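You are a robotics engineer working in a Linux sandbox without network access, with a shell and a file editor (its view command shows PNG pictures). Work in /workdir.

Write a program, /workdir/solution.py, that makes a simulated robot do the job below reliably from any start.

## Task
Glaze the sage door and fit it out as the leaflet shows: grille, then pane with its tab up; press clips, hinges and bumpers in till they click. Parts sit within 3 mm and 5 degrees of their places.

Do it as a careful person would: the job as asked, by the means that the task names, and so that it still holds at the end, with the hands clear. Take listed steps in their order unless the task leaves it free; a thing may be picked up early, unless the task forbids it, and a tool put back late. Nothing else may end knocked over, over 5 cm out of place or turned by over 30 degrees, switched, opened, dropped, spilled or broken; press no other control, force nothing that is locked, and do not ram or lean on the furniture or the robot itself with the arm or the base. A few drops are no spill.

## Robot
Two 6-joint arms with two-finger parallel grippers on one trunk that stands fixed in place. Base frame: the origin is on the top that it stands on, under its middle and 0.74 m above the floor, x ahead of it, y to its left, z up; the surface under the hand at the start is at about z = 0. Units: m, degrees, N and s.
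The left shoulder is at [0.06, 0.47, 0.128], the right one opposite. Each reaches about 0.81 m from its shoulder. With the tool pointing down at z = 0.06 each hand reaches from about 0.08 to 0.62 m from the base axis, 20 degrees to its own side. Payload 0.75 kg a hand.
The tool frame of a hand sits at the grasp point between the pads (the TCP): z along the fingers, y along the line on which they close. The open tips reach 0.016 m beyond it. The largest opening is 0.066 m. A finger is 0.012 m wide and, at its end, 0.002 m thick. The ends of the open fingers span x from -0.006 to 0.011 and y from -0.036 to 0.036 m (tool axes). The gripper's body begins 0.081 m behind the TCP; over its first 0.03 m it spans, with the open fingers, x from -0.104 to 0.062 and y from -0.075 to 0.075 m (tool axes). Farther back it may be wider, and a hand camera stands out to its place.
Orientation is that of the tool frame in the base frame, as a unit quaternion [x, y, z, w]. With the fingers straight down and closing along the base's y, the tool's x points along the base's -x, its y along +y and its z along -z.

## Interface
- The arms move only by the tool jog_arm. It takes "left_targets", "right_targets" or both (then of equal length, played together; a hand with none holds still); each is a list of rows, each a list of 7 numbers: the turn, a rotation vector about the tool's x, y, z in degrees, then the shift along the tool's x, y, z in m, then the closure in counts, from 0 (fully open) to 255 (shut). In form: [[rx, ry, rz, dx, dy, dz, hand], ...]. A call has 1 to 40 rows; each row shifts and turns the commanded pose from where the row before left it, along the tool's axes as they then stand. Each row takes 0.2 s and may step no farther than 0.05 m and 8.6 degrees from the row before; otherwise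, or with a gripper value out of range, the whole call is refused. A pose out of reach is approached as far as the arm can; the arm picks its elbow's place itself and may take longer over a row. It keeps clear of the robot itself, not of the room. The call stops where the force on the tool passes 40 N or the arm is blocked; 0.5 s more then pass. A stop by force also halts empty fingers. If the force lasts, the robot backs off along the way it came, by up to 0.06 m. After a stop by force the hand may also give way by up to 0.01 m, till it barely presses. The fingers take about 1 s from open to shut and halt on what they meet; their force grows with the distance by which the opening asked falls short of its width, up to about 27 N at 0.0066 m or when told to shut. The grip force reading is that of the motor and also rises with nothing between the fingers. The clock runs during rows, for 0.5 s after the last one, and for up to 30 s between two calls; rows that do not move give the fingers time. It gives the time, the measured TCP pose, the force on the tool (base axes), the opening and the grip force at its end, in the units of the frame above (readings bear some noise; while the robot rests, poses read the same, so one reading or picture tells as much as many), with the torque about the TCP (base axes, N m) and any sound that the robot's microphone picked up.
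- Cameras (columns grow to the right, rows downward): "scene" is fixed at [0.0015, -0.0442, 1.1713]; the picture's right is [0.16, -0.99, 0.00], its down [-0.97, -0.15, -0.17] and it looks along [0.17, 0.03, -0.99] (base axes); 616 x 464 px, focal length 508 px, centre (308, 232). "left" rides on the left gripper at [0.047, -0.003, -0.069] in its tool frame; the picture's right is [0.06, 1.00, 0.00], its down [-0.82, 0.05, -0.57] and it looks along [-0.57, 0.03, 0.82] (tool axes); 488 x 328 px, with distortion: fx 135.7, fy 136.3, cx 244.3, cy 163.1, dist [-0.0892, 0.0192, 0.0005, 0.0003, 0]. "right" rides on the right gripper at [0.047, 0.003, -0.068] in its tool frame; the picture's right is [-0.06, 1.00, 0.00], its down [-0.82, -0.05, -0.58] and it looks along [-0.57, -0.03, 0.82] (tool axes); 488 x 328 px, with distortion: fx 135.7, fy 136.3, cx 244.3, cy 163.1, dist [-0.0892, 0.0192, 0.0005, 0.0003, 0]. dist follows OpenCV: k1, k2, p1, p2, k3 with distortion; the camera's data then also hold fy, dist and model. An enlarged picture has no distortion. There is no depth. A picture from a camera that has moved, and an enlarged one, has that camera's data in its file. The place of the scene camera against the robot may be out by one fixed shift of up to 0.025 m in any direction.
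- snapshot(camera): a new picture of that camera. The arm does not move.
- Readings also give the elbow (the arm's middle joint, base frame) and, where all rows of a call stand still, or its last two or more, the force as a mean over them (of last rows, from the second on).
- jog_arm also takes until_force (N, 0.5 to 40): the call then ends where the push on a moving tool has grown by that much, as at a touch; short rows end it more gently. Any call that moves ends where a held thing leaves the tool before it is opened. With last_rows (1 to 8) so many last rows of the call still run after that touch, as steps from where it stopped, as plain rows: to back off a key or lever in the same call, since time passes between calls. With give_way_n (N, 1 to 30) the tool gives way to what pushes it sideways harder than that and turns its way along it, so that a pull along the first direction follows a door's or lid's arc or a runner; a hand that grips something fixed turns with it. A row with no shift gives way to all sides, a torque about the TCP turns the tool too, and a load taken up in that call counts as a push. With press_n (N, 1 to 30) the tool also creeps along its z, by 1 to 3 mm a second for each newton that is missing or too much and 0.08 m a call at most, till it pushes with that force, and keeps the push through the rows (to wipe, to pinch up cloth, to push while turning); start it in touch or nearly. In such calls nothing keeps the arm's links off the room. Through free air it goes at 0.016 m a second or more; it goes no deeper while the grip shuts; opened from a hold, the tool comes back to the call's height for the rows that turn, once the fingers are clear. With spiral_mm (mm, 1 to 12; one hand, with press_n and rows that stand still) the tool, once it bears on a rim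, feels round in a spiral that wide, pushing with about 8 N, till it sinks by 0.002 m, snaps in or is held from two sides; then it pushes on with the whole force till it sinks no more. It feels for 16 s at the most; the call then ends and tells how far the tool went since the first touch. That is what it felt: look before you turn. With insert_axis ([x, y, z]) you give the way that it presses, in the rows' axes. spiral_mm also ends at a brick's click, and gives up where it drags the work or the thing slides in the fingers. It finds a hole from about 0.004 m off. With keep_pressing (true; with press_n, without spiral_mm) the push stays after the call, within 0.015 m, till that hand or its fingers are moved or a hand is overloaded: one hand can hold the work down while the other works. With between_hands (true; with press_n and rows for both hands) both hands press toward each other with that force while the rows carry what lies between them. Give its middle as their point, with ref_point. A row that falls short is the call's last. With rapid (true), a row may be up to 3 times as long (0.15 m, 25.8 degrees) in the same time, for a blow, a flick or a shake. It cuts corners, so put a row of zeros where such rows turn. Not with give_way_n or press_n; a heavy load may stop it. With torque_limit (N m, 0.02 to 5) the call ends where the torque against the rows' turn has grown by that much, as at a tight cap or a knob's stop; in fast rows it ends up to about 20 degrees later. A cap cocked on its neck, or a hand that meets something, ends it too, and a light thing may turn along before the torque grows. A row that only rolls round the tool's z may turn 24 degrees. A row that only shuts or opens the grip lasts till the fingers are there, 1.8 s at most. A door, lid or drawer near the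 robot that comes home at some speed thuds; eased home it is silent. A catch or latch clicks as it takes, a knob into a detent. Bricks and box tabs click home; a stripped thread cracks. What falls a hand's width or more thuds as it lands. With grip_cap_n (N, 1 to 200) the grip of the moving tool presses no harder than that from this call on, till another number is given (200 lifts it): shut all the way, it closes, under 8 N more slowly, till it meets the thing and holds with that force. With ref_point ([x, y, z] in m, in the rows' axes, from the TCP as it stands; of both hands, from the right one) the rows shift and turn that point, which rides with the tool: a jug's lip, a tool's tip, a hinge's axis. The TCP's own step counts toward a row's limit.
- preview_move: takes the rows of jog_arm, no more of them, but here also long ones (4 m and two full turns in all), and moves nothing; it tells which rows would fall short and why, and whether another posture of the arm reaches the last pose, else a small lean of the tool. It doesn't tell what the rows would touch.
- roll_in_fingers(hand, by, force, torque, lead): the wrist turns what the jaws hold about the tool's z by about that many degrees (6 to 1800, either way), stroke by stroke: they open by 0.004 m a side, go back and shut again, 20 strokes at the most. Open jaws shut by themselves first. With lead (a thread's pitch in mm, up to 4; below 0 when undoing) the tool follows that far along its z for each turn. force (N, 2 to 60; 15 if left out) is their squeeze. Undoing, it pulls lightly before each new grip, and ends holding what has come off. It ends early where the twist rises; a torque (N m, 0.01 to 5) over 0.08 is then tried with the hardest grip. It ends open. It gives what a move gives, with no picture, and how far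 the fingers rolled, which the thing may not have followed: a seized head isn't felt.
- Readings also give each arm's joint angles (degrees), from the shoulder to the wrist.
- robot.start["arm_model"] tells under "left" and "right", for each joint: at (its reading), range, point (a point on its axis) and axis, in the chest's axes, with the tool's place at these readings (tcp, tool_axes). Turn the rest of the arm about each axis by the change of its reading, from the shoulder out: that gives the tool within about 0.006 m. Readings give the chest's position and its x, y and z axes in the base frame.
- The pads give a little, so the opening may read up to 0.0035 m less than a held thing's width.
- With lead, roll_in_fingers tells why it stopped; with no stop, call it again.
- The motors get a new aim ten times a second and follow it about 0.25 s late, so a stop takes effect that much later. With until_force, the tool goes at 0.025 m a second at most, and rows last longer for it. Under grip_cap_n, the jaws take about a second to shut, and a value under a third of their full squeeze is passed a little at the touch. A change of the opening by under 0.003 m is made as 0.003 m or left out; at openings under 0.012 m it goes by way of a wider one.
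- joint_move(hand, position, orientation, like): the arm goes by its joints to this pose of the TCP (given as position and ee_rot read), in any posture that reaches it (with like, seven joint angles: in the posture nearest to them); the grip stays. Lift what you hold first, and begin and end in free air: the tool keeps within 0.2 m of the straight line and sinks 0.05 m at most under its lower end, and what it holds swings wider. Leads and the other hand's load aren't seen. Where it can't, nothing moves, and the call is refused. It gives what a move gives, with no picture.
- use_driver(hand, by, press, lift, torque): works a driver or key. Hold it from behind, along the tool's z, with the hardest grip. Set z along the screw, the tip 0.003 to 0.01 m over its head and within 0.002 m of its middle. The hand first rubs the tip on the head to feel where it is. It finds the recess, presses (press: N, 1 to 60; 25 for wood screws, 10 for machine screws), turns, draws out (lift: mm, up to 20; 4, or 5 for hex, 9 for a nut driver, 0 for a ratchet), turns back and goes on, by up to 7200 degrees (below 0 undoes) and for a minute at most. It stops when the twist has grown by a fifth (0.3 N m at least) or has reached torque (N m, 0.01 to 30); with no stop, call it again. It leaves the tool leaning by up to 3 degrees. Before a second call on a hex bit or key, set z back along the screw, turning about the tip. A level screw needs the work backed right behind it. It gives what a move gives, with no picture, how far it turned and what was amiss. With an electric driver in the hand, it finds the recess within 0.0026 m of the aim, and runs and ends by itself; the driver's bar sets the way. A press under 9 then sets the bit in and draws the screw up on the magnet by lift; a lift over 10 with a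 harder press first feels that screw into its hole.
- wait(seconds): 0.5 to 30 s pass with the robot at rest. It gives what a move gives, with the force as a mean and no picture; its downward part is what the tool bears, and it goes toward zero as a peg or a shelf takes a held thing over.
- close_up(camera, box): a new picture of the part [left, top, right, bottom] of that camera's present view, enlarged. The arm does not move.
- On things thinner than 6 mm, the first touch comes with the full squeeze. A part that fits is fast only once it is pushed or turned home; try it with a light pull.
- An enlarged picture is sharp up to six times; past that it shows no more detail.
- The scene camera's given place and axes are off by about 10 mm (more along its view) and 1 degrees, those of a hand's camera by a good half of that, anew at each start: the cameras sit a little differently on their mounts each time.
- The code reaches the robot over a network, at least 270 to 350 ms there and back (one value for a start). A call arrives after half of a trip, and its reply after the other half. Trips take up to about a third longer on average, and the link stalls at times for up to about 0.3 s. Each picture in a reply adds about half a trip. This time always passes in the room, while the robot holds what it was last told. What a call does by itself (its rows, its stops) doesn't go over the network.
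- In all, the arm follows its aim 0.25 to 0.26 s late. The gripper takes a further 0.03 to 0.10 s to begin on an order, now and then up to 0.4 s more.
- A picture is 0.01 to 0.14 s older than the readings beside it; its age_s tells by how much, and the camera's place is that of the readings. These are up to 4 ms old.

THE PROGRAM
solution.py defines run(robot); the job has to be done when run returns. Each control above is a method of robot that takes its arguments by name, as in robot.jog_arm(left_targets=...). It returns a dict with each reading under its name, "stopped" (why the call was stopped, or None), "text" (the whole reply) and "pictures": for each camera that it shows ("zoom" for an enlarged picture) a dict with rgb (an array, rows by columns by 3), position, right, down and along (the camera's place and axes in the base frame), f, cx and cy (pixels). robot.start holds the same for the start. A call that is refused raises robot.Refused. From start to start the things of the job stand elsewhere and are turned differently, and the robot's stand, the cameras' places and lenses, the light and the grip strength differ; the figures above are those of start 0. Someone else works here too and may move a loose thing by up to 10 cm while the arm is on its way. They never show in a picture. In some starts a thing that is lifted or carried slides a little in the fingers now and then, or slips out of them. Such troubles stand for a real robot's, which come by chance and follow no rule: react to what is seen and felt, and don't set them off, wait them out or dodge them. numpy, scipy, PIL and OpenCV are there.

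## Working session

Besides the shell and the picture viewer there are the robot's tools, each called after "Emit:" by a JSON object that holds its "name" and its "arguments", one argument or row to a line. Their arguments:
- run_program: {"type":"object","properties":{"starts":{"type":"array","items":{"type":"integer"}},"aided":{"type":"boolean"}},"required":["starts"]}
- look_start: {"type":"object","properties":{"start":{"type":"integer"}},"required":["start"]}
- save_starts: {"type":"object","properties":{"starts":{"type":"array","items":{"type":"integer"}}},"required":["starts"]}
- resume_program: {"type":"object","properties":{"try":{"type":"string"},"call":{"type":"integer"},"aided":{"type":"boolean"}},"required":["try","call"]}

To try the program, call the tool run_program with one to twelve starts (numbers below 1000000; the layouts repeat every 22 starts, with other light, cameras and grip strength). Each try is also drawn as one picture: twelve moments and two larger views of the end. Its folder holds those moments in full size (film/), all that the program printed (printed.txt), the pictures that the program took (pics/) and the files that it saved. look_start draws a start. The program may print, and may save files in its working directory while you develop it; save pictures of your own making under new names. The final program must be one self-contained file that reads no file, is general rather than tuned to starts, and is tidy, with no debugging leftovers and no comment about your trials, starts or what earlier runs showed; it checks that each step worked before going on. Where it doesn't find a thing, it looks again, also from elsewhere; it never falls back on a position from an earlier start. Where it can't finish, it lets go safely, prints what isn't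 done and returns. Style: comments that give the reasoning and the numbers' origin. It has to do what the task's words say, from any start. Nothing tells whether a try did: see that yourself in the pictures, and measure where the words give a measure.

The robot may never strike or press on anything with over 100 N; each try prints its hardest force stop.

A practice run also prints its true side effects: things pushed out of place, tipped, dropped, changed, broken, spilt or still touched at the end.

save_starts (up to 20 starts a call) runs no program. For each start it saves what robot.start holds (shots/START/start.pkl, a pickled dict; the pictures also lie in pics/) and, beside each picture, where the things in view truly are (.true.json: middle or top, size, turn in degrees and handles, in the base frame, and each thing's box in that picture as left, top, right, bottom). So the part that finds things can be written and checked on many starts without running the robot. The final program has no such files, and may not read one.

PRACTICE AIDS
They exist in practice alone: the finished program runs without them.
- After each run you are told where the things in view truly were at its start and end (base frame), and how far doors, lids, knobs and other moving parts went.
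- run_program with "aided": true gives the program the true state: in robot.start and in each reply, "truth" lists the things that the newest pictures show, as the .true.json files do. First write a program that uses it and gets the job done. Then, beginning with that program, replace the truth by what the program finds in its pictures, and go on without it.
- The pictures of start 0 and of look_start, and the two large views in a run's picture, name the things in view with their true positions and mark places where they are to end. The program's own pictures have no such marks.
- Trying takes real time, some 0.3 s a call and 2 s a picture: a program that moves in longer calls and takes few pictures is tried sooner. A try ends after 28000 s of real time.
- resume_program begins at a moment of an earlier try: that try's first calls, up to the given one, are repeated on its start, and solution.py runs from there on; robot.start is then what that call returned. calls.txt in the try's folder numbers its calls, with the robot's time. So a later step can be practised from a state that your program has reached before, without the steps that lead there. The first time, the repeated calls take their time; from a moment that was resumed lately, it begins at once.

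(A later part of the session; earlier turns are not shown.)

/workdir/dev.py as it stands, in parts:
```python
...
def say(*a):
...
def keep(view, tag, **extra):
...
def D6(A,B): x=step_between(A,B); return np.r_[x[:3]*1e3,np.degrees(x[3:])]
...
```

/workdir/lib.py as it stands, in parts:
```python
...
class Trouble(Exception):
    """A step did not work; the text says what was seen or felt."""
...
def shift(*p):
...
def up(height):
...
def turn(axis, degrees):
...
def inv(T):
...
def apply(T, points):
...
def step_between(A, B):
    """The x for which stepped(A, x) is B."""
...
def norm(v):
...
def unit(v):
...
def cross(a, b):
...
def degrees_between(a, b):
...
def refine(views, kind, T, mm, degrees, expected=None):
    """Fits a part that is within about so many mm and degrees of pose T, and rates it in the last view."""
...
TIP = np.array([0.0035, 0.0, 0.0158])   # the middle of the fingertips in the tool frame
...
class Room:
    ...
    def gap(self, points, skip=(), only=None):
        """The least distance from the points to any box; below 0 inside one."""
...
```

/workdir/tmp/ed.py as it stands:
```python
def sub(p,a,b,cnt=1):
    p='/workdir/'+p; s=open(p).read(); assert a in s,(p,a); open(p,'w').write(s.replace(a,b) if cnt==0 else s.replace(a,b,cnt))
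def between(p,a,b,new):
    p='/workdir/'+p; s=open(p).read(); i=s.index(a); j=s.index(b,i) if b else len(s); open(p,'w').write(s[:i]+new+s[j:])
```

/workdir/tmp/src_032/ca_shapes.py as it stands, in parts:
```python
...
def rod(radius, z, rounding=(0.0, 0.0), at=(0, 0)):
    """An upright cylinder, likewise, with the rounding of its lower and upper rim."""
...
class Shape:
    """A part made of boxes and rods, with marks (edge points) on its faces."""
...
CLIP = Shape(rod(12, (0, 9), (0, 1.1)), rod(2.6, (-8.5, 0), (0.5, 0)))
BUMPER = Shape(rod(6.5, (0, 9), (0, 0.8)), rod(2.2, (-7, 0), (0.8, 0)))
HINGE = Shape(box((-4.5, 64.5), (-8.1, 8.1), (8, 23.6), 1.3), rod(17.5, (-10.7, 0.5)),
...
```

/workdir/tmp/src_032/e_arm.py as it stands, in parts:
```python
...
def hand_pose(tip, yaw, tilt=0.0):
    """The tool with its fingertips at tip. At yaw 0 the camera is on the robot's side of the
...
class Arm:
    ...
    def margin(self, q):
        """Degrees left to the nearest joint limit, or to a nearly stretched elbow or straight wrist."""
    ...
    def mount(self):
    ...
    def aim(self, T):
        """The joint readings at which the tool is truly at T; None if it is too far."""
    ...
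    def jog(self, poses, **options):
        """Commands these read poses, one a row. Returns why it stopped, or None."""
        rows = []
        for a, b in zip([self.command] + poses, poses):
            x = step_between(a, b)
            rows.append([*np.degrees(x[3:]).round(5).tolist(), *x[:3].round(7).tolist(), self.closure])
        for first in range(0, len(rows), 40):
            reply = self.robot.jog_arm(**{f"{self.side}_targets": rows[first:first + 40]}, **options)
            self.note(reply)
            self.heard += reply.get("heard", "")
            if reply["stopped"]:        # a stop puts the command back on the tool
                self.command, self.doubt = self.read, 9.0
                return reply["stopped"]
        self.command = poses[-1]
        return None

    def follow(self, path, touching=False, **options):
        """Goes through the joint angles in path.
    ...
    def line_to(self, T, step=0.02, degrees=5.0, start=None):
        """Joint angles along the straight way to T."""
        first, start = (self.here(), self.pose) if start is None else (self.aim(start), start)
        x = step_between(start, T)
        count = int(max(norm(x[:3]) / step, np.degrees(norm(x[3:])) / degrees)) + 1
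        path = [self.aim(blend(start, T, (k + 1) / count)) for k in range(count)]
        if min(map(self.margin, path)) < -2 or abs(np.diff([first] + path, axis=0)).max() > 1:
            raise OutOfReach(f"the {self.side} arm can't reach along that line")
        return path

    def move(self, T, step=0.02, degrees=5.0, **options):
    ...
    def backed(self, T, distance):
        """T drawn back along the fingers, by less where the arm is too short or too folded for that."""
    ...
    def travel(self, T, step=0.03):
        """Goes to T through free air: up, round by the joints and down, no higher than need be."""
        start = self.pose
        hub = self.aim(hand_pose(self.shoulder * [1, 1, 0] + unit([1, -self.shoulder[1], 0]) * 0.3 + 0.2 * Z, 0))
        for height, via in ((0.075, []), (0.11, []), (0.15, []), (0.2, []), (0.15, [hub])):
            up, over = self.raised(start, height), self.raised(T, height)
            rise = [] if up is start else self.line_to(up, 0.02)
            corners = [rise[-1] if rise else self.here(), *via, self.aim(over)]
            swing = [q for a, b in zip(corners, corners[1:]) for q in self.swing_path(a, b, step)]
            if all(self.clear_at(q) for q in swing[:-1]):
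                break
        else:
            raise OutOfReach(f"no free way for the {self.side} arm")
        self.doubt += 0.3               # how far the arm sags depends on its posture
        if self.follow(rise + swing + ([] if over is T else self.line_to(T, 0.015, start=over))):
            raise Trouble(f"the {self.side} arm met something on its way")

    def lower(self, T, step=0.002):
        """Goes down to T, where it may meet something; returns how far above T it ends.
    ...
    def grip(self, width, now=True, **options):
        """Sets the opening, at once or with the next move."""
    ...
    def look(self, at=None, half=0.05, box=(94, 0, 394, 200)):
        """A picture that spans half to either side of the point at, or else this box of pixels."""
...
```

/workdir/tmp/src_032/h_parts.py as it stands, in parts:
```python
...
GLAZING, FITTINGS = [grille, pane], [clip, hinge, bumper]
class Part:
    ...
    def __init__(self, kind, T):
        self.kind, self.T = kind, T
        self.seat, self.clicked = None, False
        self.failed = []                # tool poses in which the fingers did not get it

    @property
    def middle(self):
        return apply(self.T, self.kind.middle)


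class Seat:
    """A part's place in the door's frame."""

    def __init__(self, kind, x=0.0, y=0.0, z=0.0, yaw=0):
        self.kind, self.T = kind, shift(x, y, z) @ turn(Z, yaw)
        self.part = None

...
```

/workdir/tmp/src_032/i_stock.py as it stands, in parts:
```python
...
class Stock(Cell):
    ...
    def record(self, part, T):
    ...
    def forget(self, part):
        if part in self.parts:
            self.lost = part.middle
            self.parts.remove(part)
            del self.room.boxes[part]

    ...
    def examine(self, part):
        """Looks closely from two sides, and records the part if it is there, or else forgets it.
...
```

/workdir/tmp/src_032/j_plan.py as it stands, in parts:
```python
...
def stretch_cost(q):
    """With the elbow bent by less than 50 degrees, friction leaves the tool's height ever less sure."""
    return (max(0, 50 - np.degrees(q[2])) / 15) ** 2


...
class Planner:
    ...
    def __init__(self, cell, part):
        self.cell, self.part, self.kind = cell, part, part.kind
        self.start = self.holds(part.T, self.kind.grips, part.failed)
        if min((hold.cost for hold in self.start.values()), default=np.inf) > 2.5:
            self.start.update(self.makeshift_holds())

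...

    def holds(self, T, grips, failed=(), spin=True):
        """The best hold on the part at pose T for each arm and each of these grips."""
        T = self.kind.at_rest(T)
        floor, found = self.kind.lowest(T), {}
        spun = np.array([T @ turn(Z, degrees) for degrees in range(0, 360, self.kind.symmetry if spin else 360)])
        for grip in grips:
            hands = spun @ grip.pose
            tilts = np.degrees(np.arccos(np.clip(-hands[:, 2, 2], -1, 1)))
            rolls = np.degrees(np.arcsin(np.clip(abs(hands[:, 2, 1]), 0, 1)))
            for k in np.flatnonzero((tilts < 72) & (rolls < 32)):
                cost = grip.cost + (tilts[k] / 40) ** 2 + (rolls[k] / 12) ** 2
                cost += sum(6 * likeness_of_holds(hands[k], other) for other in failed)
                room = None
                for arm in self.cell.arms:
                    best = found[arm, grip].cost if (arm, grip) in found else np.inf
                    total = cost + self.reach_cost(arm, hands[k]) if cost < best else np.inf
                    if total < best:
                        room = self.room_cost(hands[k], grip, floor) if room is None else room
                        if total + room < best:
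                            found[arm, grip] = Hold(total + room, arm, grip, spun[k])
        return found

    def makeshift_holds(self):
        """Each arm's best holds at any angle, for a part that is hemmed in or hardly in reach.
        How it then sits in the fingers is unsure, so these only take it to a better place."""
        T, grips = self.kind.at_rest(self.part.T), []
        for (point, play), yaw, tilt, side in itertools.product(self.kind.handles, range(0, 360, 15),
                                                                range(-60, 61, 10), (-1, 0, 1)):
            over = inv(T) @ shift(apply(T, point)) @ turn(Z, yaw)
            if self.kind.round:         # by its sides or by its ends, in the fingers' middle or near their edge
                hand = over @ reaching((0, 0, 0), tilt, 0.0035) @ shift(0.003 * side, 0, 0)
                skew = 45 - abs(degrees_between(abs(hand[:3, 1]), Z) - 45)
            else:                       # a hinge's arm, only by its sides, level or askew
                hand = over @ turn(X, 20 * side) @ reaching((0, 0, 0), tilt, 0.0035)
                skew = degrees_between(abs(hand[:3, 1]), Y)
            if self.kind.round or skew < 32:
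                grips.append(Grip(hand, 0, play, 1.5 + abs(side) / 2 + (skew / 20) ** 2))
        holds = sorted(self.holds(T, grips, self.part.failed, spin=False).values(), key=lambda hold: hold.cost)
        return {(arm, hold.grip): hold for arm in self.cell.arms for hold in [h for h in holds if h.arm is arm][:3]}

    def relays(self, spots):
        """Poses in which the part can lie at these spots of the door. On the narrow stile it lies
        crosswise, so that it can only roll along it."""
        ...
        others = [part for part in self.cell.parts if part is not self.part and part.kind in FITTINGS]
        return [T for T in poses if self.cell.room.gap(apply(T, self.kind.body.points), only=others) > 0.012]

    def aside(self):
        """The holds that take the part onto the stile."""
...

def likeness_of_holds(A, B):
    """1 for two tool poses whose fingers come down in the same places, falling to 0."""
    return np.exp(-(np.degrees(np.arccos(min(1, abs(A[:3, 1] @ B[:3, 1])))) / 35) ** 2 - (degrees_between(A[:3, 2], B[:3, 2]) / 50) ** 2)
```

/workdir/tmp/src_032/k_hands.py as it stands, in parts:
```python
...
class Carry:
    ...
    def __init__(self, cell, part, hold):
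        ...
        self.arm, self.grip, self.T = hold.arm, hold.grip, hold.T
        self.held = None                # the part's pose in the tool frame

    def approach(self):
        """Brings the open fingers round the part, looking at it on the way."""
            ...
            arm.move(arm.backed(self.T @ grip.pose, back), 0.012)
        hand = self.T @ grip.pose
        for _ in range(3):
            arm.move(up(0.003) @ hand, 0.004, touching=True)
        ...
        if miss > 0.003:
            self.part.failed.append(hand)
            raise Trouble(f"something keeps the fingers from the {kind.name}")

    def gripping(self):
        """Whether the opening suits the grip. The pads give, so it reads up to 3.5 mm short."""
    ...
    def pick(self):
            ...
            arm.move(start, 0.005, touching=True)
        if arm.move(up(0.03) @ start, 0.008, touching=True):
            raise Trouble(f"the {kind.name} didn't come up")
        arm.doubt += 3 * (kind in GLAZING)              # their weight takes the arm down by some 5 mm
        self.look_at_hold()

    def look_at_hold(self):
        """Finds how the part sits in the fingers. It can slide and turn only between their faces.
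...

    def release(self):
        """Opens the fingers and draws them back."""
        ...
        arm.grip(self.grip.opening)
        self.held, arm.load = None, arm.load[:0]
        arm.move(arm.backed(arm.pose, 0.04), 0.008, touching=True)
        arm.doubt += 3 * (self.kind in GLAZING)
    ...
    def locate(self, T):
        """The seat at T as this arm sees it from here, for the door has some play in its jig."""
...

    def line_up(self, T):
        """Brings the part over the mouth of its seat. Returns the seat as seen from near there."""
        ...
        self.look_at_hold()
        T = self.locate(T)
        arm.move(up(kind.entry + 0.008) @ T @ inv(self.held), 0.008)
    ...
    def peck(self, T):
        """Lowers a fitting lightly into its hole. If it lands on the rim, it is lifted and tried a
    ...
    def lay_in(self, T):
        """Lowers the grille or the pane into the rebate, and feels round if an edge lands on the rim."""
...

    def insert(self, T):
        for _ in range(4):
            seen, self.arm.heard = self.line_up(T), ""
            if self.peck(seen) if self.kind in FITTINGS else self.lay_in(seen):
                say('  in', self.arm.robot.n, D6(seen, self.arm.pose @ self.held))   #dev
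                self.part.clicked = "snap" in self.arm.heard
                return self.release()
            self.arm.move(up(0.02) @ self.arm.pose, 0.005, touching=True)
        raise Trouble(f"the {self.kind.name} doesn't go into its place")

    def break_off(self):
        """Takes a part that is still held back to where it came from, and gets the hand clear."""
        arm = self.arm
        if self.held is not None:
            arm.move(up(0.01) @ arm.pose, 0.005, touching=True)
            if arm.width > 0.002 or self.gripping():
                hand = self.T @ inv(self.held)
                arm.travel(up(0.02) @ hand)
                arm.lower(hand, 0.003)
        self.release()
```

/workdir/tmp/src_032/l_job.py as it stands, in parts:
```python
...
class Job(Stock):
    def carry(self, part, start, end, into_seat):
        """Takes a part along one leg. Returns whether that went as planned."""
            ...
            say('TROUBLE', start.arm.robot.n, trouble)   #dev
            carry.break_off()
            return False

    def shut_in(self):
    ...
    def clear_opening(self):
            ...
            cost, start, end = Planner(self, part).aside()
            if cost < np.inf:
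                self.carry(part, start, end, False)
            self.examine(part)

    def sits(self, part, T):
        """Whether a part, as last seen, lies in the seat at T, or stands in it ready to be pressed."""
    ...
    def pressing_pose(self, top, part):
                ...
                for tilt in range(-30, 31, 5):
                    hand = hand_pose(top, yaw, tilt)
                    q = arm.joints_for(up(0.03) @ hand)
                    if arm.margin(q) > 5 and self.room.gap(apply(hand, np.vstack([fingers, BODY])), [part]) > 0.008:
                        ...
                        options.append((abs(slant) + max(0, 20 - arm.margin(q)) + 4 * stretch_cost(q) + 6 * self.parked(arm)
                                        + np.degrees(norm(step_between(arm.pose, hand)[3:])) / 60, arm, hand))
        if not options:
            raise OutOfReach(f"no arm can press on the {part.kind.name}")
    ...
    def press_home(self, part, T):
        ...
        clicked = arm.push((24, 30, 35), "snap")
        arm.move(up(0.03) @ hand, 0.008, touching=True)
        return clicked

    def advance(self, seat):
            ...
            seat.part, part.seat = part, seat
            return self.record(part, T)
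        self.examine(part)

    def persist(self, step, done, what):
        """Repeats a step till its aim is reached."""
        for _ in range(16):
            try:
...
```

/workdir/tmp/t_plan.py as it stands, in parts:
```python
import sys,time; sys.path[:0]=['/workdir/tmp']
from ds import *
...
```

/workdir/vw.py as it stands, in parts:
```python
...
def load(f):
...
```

```bash
cd /workdir; cat > tmp/e1.py <<'E'
import sys; sys.path.insert(0,'/workdir/tmp')
from ed import *
sub('src/ca_shapes.py','BUMPER = Shape(rod(6.5, (0, 9), (0, 0.8))','BUMPER = Shape(rod(6.5, (0, 8.9), (0, 1.5))')
K='src/k_hands.py'
between(K,'''        hand = self.T @ grip.pose
        for _ in range(3):''','''    def gripping(self):''','''        if not self.close_in(self.T @ grip.pose):
            self.part.failed.append(self.T @ grip.pose)
            raise Trouble(f"something keeps the fingers from the {kind.name}")

    def close_in(self, hand):
        """Goes the last centimetre in short steps, so that an unseen thing is met gently."""
        arm = self.arm
        for way in (arm.backed(hand, 0.005), hand, hand, hand):
            arm.move(up(0.003) @ way, 0.003, touching=True)
            high = apply(arm.pose, TIP)[2] - apply(way, TIP)[2] - 0.003
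            if high > 0.002 and arm.force[2] > 6:
                say('  blocked', arm.robot.n, D6(hand, arm.pose), arm.force)   #dev
                return False
            if way is hand:
                high, miss = arm.lower(hand), norm(apply(hand, TIP) - apply(arm.pose, TIP))
                say('  round it', arm.robot.n, D6(hand, arm.pose), arm.force)   #dev
                if miss < 0.002 or high > 0.005:
                    break
        return miss < 0.003

''')
sub(K,'''        if arm.move(up(0.03) @ start, 0.008, touching=True):
            raise Trouble(f"the {kind.name} didn't come up")
''','''        if arm.move(up(0.03) @ start, 0.008, touching=True):
            raise Trouble(f"the {kind.name} didn't come up with the hand")
''')
between(K,'    def look_at_hold(self):','    def release(self):','''    def look_at_hold(self, suspect=False):
        """Finds how the part sits in the fingers. It can slide and turn only between their faces.

        A round part counts as unturned unless that fits clearly worse. Seen end on, its turn
        hardly shows, so that takes more proof unless there is cause to suspect one."""
        arm, kind = self.arm, self.kind
        if not self.gripping():
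            raise Trouble(f"the {kind.name} has slipped")
        if self.grip.makeshift:
            return
        T = arm.pose @ self.held
        view = arm.look(apply(T, kind.middle), max(0.02, 0.9 * kind.radius))
        sight, pivot = unit(view.camera[:3, 3] - T[:3, 3]), shift(apply(inv(self.held), TIP - 0.003 * Z))

        def best(pitches, degrees):
            fits = []
            for pitch, slide in itertools.product(pitches, (0, -0.003, 0.003, -0.006, 0.006)):
                start = shift(slide * unit(cross(T[:3, 1], sight))) @ T @ pivot @ turn(Y, pitch) @ inv(pivot)
                fit = refine([view], kind, start, (3, 0.4, 3), degrees)
                fits.append((fit.share - 0.003 * abs(pitch) - 8 * abs(slide), fit))
            return max(fits, key=lambda item: item[0])[1]
        fit = best(range(-18, 19, 3 + 3 * kind.round), (0.5, 4, 0.5))
        say('  in hand', arm.robot.n, fit.merit, fit.share, D6(T, fit.T), 'w', arm.width * 1e3); keep(view, kind.name + '_ih', T=fit.T, prior=T)   #dev
        if fit.share < 0.45:
            raise Trouble(f"the {kind.name} isn't in the fingers as it was")
        if kind.round:
            unturned = best([0], 0.01)
            say('    unturned', unturned.merit, unturned.share, D6(T, unturned.T))   #dev
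            if unturned.share > fit.share - (0.3 if abs(sight @ T[:3, 2]) > 0.7 and not suspect else 0.15):
                fit = unturned
        self.held = inv(arm.pose) @ fit.T
        arm.load = apply(self.held, kind.body.points[::5])

''')
between(K,'    def line_up(self, T):','        T = self.locate(T)','''    def aside(self, hand, hole):
        """The hand drawn aside till its camera sees the hole over the top of the load."""
        def elevation(points):
            return np.arctan2(*(apply(inv(self.arm.mount()), points) * [1, -1, 1]).T[1:])
        best = hand
        for distance in np.arange(0.02, 0.041, 0.005):
            moved = shift(unit(hand[:3, 0] * [-1, -1, 0]) * distance) @ hand
            if self.arm.margin(self.arm.aim(moved)) < 0:
                break
            best = moved
            if elevation(apply(inv(moved), hole)) > elevation(self.arm.load).max() + 0.07:
                break
        return best

    def line_up(self, T, again):
        """Brings the part over the mouth of its seat. Returns the seat as seen from near there."""
        arm, kind = self.arm, self.kind
        hand = up(kind.entry + 0.02) @ T @ inv(self.held)
        arm.travel(self.aside(hand, T[:3, 3]) if kind in FITTINGS else hand)
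        self.look_at_hold(again)
''')
between(K,'    def insert(self, T):',None,'''    def insert(self, T):
        for again in (False, True):
            seen, self.arm.heard = self.line_up(T, again), ""
            if self.peck(seen) if self.kind in FITTINGS else self.lay_in(seen):
                say('  in', self.arm.robot.n, D6(seen, self.arm.pose @ self.held))   #dev
                self.part.clicked = "snap" in self.arm.heard
                return self.release()
            self.arm.move(up(0.015) @ self.arm.pose, 0.005, touching=True)
        raise Trouble(f"the {self.kind.name} doesn't go into its place")

    def break_off(self):
        """Takes a part that is still held back to where it came from, and gets the hand clear."""
        arm, hand = self.arm, self.T @ self.grip.pose
        if self.held is not None and arm.width < min(0.002, 0.3 * self.grip.width or 1):
            self.cell.record(self.part, arm.pose @ self.held)
            self.cell.forget(self.part)
            self.held = None
        if self.held is not None:
            arm.travel(up(0.02) @ hand)
            arm.move(up(0.008) @ hand, 0.004, touching=True)
            arm.lower(hand, 0.003)
        self.release()
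''')
sub(K,'''        self.held = None                # the part's pose in the tool frame
''','''        self.held = None                # the part's pose in the tool frame
        self.over = False
''')
sub(K,'''        self.held, arm.load = None, arm.load[:0]
''','''        self.held, self.over, arm.load = None, True, arm.load[:0]
''')
J='src/j_plan.py'
sub(J,'(max(0, 50 - np.degrees(q[2])) / 15) ** 2','(max(0, 50 - np.degrees(q[2])) / 10) ** 2')
sub(J,'self.holds(part.T, self.kind.grips, part.failed)','self.holds(part.T, self.kind.grips)')
sub(J,'def holds(self, T, grips, failed=(), spin=True):','def holds(self, T, grips, spin=True):')
sub(J,'''                cost += sum(6 * likeness_of_holds(hands[k], other) for other in failed)
''','''                cost += self.part.failure_cost(hands[k])
''')
sub(J,'self.holds(T, grips, self.part.failed, spin=False)','self.holds(T, grips, spin=False)')
sub(J,'''        return [T for T in poses if self.cell.room.gap(apply(T, self.kind.body.points), only=others) > 0.012]
''','''        return [T for T in poses if self.cell.room.gap(apply(T, self.kind.body.points), only=others) > 0.012
                and norm(apply(T, self.kind.middle) - self.part.middle) > 0.01 * (degrees_between(T[:3, 2], self.part.T[:3, 2]) < 20)]
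''')
between(J,'\n\ndef likeness_of_holds',None,'')
sub('src/h_parts.py','''        self.failed = []                # tool poses in which the fingers did not get it
''','''        self.failed = []                # tool poses in which the fingers did not get it, or get it home
''')
sub('src/h_parts.py','''        return apply(self.T, self.kind.middle)

''','''        return apply(self.T, self.kind.middle)

    def failure_cost(self, hand):
        """High for a tool pose whose fingers come down as they did in a failure."""
        return sum(12 * np.exp(-(degrees_between(hand[:3, 1] * np.sign(hand[:3, 1] @ T[:3, 1]), T[:3, 1]) / 35) ** 2
                               - (degrees_between(hand[:3, 2], T[:3, 2]) / 50) ** 2
                               - (norm(apply(hand, TIP) - apply(T, TIP)) / 0.015) ** 2) for T in self.failed)

''')
L='src/l_job.py'
sub(L,'''            carry.break_off()
            return False
''','''            self.persist(carry.break_off, lambda: carry.over, f"putting the {part.kind.name} back")
            return False
''')
sub(L,'''                    hand = hand_pose(top, yaw, tilt)
''','''                    # Leaning fingertips bear with their lower edge, so that goes over the stem.
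                    hand = hand_pose(top, yaw, tilt) @ shift(-0.0045 * np.sign(tilt), 0, 0)
''')
sub(L,'''                                        + np.degrees(norm(step_between(arm.pose, hand)[3:])) / 60, arm, hand))''','''                                        + np.degrees(norm(step_between(arm.pose, hand)[3:])) / 60
                                        + part.failure_cost(hand), arm, hand))''')
sub(L,'''        arm.move(up(0.03) @ hand, 0.008, touching=True)
        return clicked''','''        part.failed.append(hand)
        arm.move(up(0.03) @ hand, 0.008, touching=True)
        return clicked''')
sub(L,'''            if cost < np.inf:
                self.carry(part, start, end, False)
            self.examine(part)
''','''            if cost < np.inf:
                self.carry(part, start, end, False)
            if part in self.parts:
                self.examine(part)
''')
sub(L,'''            return self.record(part, T)
        self.examine(part)
''','''            return self.record(part, T)
        if part in self.parts:
            self.examine(part)
''')
sub(L,'for _ in range(16):','for _ in range(24):')
sub('src/i_stock.py','self.lost = part.middle\n','self.lost = np.r_[part.middle[:2], 0.02]\n')
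A='src/e_arm.py'
sub(A,'''        if min(map(self.margin, path)) < -2 or''','''        if min(map(self.margin, path)) < min(-2, max(-20, self.margin(first) - 1)) or''')
sub(A,'''        if self.follow(rise + swing + ([] if over is T else self.line_to(T, 0.015, start=over))):
            raise Trouble(f"the {self.side} arm met something on its way")''','''        stopped = self.follow(rise + swing + ([] if over is T else self.line_to(T, 0.015, start=over)))
        if stopped:
            raise Trouble(f"the {self.side} arm {stopped.split(';')[0]}")''')
E
python3 tmp/e1.py && ./mk.sh && cat tmp/t_plan.py | head -30
```

```text
import sys,time; sys.path[:0]=['/workdir/tmp']
from ds import *
class Rb: pass
def cell_for(n):
    S=pickle.load(open(f'/workdir/data/{n}/state.pkl','rb')); r=Rb(); r.start=S['start']; c=Stock(r)
    for a,d in zip(c.arms,S['arms']): vars(a).update(d)
    c.calibration.door=S['door']; c.fence_door()
    L=truths(n,'leaflet')
    if L: c.fence_leaflet(shift(*L[0]['centre'][:2],0)@turn(Z,L[0]['yaw']+90)@shift(-.104,0,0),.225)
    else: c.fence_leaflet(c.door @ shift(JIG_HALF[0] + 0.016, -0.04, -DOOR_TOP), 0.31)
    return c
def parts_for(n,c):
    for kind in GLAZING+FITTINGS:
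        for f in sorted(glob.glob(f'/workdir/data/{n}/v*_{kind.name}*a.pkl')):
            v=load(f); at=np.array(v.d['truth']['centre'])+off(n)
            if kind in FITTINGS and at[2]<.03: hide_door(v,c.door)
            fit=identify(v,kind,at,.012); c.record(Part(kind,fit.T),fit.T)
def desc(h):
    if h is None: return None
    H=h.T@h.grip.pose; t=degrees_between(H[:3,2],-Z)*(1 if H[2,0]<0 else -1)
    return f"{h.arm.side[0]} t{t:.0f} c{h.cost:.1f}"+(' stem' if h.grip.cost==4 else ' MK%.1f'%h.grip.cost if h.grip.makeshift else '')
if __name__=='__main__':
  for n in map(int,sys.argv[1:]):
    c=cell_for(n)
    try: P=pickle.load(open(f'/workdir/data/{n}/parts.pkl','rb')); [c.record(Part(globals()[k],T),T) for k,T in P]
    except FileNotFoundError:
        parts_for(n,c); pickle.dump([(p.kind.name,p.T) for p in c.parts],open(f'/workdir/data/{n}/parts.pkl','wb'))
    t0=time.time(); out=f'L{n-22}: '
    for p in c.parts:
        if p.kind in FITTINGS and c.over_door(p.middle):
```

```bash
cd /workdir; cat > tmp/e2.py <<'E'
import sys; sys.path.insert(0,'/workdir/tmp')
from ed import *
K='src/k_hands.py'
sub(K,'''        if self.held is not None and arm.width < min(0.002, 0.3 * self.grip.width or 1):
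''','''        if self.held is not None and (not len(arm.load) or (arm.width < 0.002 and self.kind is not pane)):
''')
sub('src/e_arm.py','''                self.command, self.doubt = self.read, 9.0
''','''                self.command, self.doubt = self.read, 9.0
                if "left the tool" in reply["stopped"]:
                    self.load = self.load[:0]
''')
sub(K,'''        if not self.gripping():
            raise Trouble(f"the {kind.name} has slipped")''','''        if not self.gripping() or not len(arm.load):
            raise Trouble(f"the {kind.name} has slipped")''')
E
python3 tmp/e2.py; ./mk.sh; cat > tmp/t_ih.py <<'E'
import glob,re,time
from vw import *
def look(view,kind,T,held,suspect=False):
        sight, pivot = unit(view.camera[:3, 3] - T[:3, 3]), shift(apply(inv(held), TIP - 0.003 * Z))
        def best(pitches, degrees):
            fits = []
            for pitch, slide in itertools.product(pitches, (0, -0.003, 0.003, -0.006, 0.006)):
                start = shift(slide * unit(cross(T[:3, 1], sight))) @ T @ pivot @ turn(Y, pitch) @ inv(pivot)
                fit = refine([view], kind, start, (3, 0.4, 3), degrees)
                fits.append((fit.share - 0.003 * abs(pitch) - 8 * abs(slide), fit))
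            return max(fits, key=lambda item: item[0])[1]
        fit = best(range(-18, 19, 3 + 3 * kind.round), (0.5, 4, 0.5)); s=fit.share
        if kind.round:
            unturned = best([0], 0.01)
            if unturned.share > fit.share - (0.3 if abs(sight @ T[:3, 2]) > 0.7 and not suspect else 0.15): fit = unturned
        return fit,s
names=dict(clip='glazing clip',bumper='stem bumper',hinge='press-in hinge',grille='glazing grille',pane='acrylic pane')
for run in sorted(glob.glob('runs/032_start*')):
    prev=None; out=[]
    for f in sorted(glob.glob(run+'/v*_[ia][hp].pkl')):
        if f.endswith('ap.pkl'): prev=None; continue
        v=load(f); kind=globals()[f.split('_')[-2]]
        if 'start66' in f and v.d['n']>440: continue
        if prev is not None:
            T=v.tool@prev; t0=time.time(); fit,s=look(v,kind,T,prev); x=step_between(T,fit.T); dt=time.time()-t0
            c=min((x for x in v.d['truth'] if x['name']==names[kind.name]),key=lambda x:norm(np.array(x['centre'])-T[:3,3]))
            est=degrees_between(fit.T[:3,2],Z)
            if norm(x[:3])>.0016 or abs(est-c['tilt'])>3 or s<.6: out.append('%s%d s%.2f d%.1f est%.0f true%d'%(kind.name,v.d['n'],s,norm(x[:3])*1e3,est,c['tilt']))
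            prev=inv(v.tool)@fit.T
        else: prev=inv(v.tool)@v.d['T']
    print(run[-2:],'%.1fs'%dt,'; '.join(out))
E
python3 tmp/t_ih.py & python3 tmp/t_plan.py 22 23 24 25 26 27 28 29 30 31 32 33 34 35 36 37 38 39 40 41 42 43 > tmp/plan.txt; wait; cut -c1-420 tmp/plan.txt | grep -o "^L[0-9]*\|inf\|c[5-9]\.[0-9]\|c[1-9][0-9]\.[0-9]" | tr '\n' ' '
```

```text
66 1.4s bumper383 s0.67 d1.7 est92 true92
67 1.3s pane151 s0.97 d6.0 est2 true2; bumper441 s0.74 d3.5 est1 true1
68 1.3s clip219 s0.68 d4.2 est1 true1; clip263 s0.85 d2.5 est2 true1; bumper477 s0.72 d2.0 est0 true2
69 1.2s bumper462 s0.60 d1.6 est92 true92
70 1.2s clip250 s0.76 d1.9 est0 true1
71 1.3s clip241 s0.69 d0.1 est0 true4; hinge366 s0.63 d1.9 est8 true8; bumper684 s0.46 d1.7 est93 true93
72 1.2s hinge374 s0.62 d2.0 est27 true27; hinge397 s0.71 d2.0 est8 true8; hinge428 s0.57 d0.5 est1 true1; bumper461 s0.59 d0.6 est1 true1; bumper514 s0.70 d3.2 est0 true0
73 1.3s grille126 s0.90 d2.6 est1 true1; clip248 s0.66 d0.1 est0 true12; clip311 s0.64 d1.5 est1 true6; clip333 s0.76 d1.2 est1 true24; clip360 s0.41 d1.8 est1 true40; hinge552 s0.59 d0.2 est0 true0
74 1.3s hinge312 s0.56 d0.2 est1 true1; hinge361 s0.59 d0.8 est1 true1; bumper475 s0.63 d0.7 est92 true82
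75 1.2s bumper444 s0.84 d1.8 est92 true93; bumper465 s0.92 d1.7 est1 true1; bumper584 s0.88 d1.7 est1 true1
76 1.2s clip262 s0.81 d1.7 est1 true1; hinge323 s0.67 d2.2 est5 true6; bumper518 s0.69 d3.2 est1 true2
77 1.3s grille158 s0.96 d3.9 est1 true1; hinge393 s0.66 d3.6 est29 true29; hinge415 s0.56 d1.2 est4 true4; bumper499 s0.53 d0.7 est0 true1
L0 L1 L2 L3 L4 L5 c5.3 L6 L7 c5.9 L8 c8.2 c6.4 L9 L10 L11 L12 L13 L14 c5.5 L15 L16 L17 L18 L19 c6.5 L20 L21 
```

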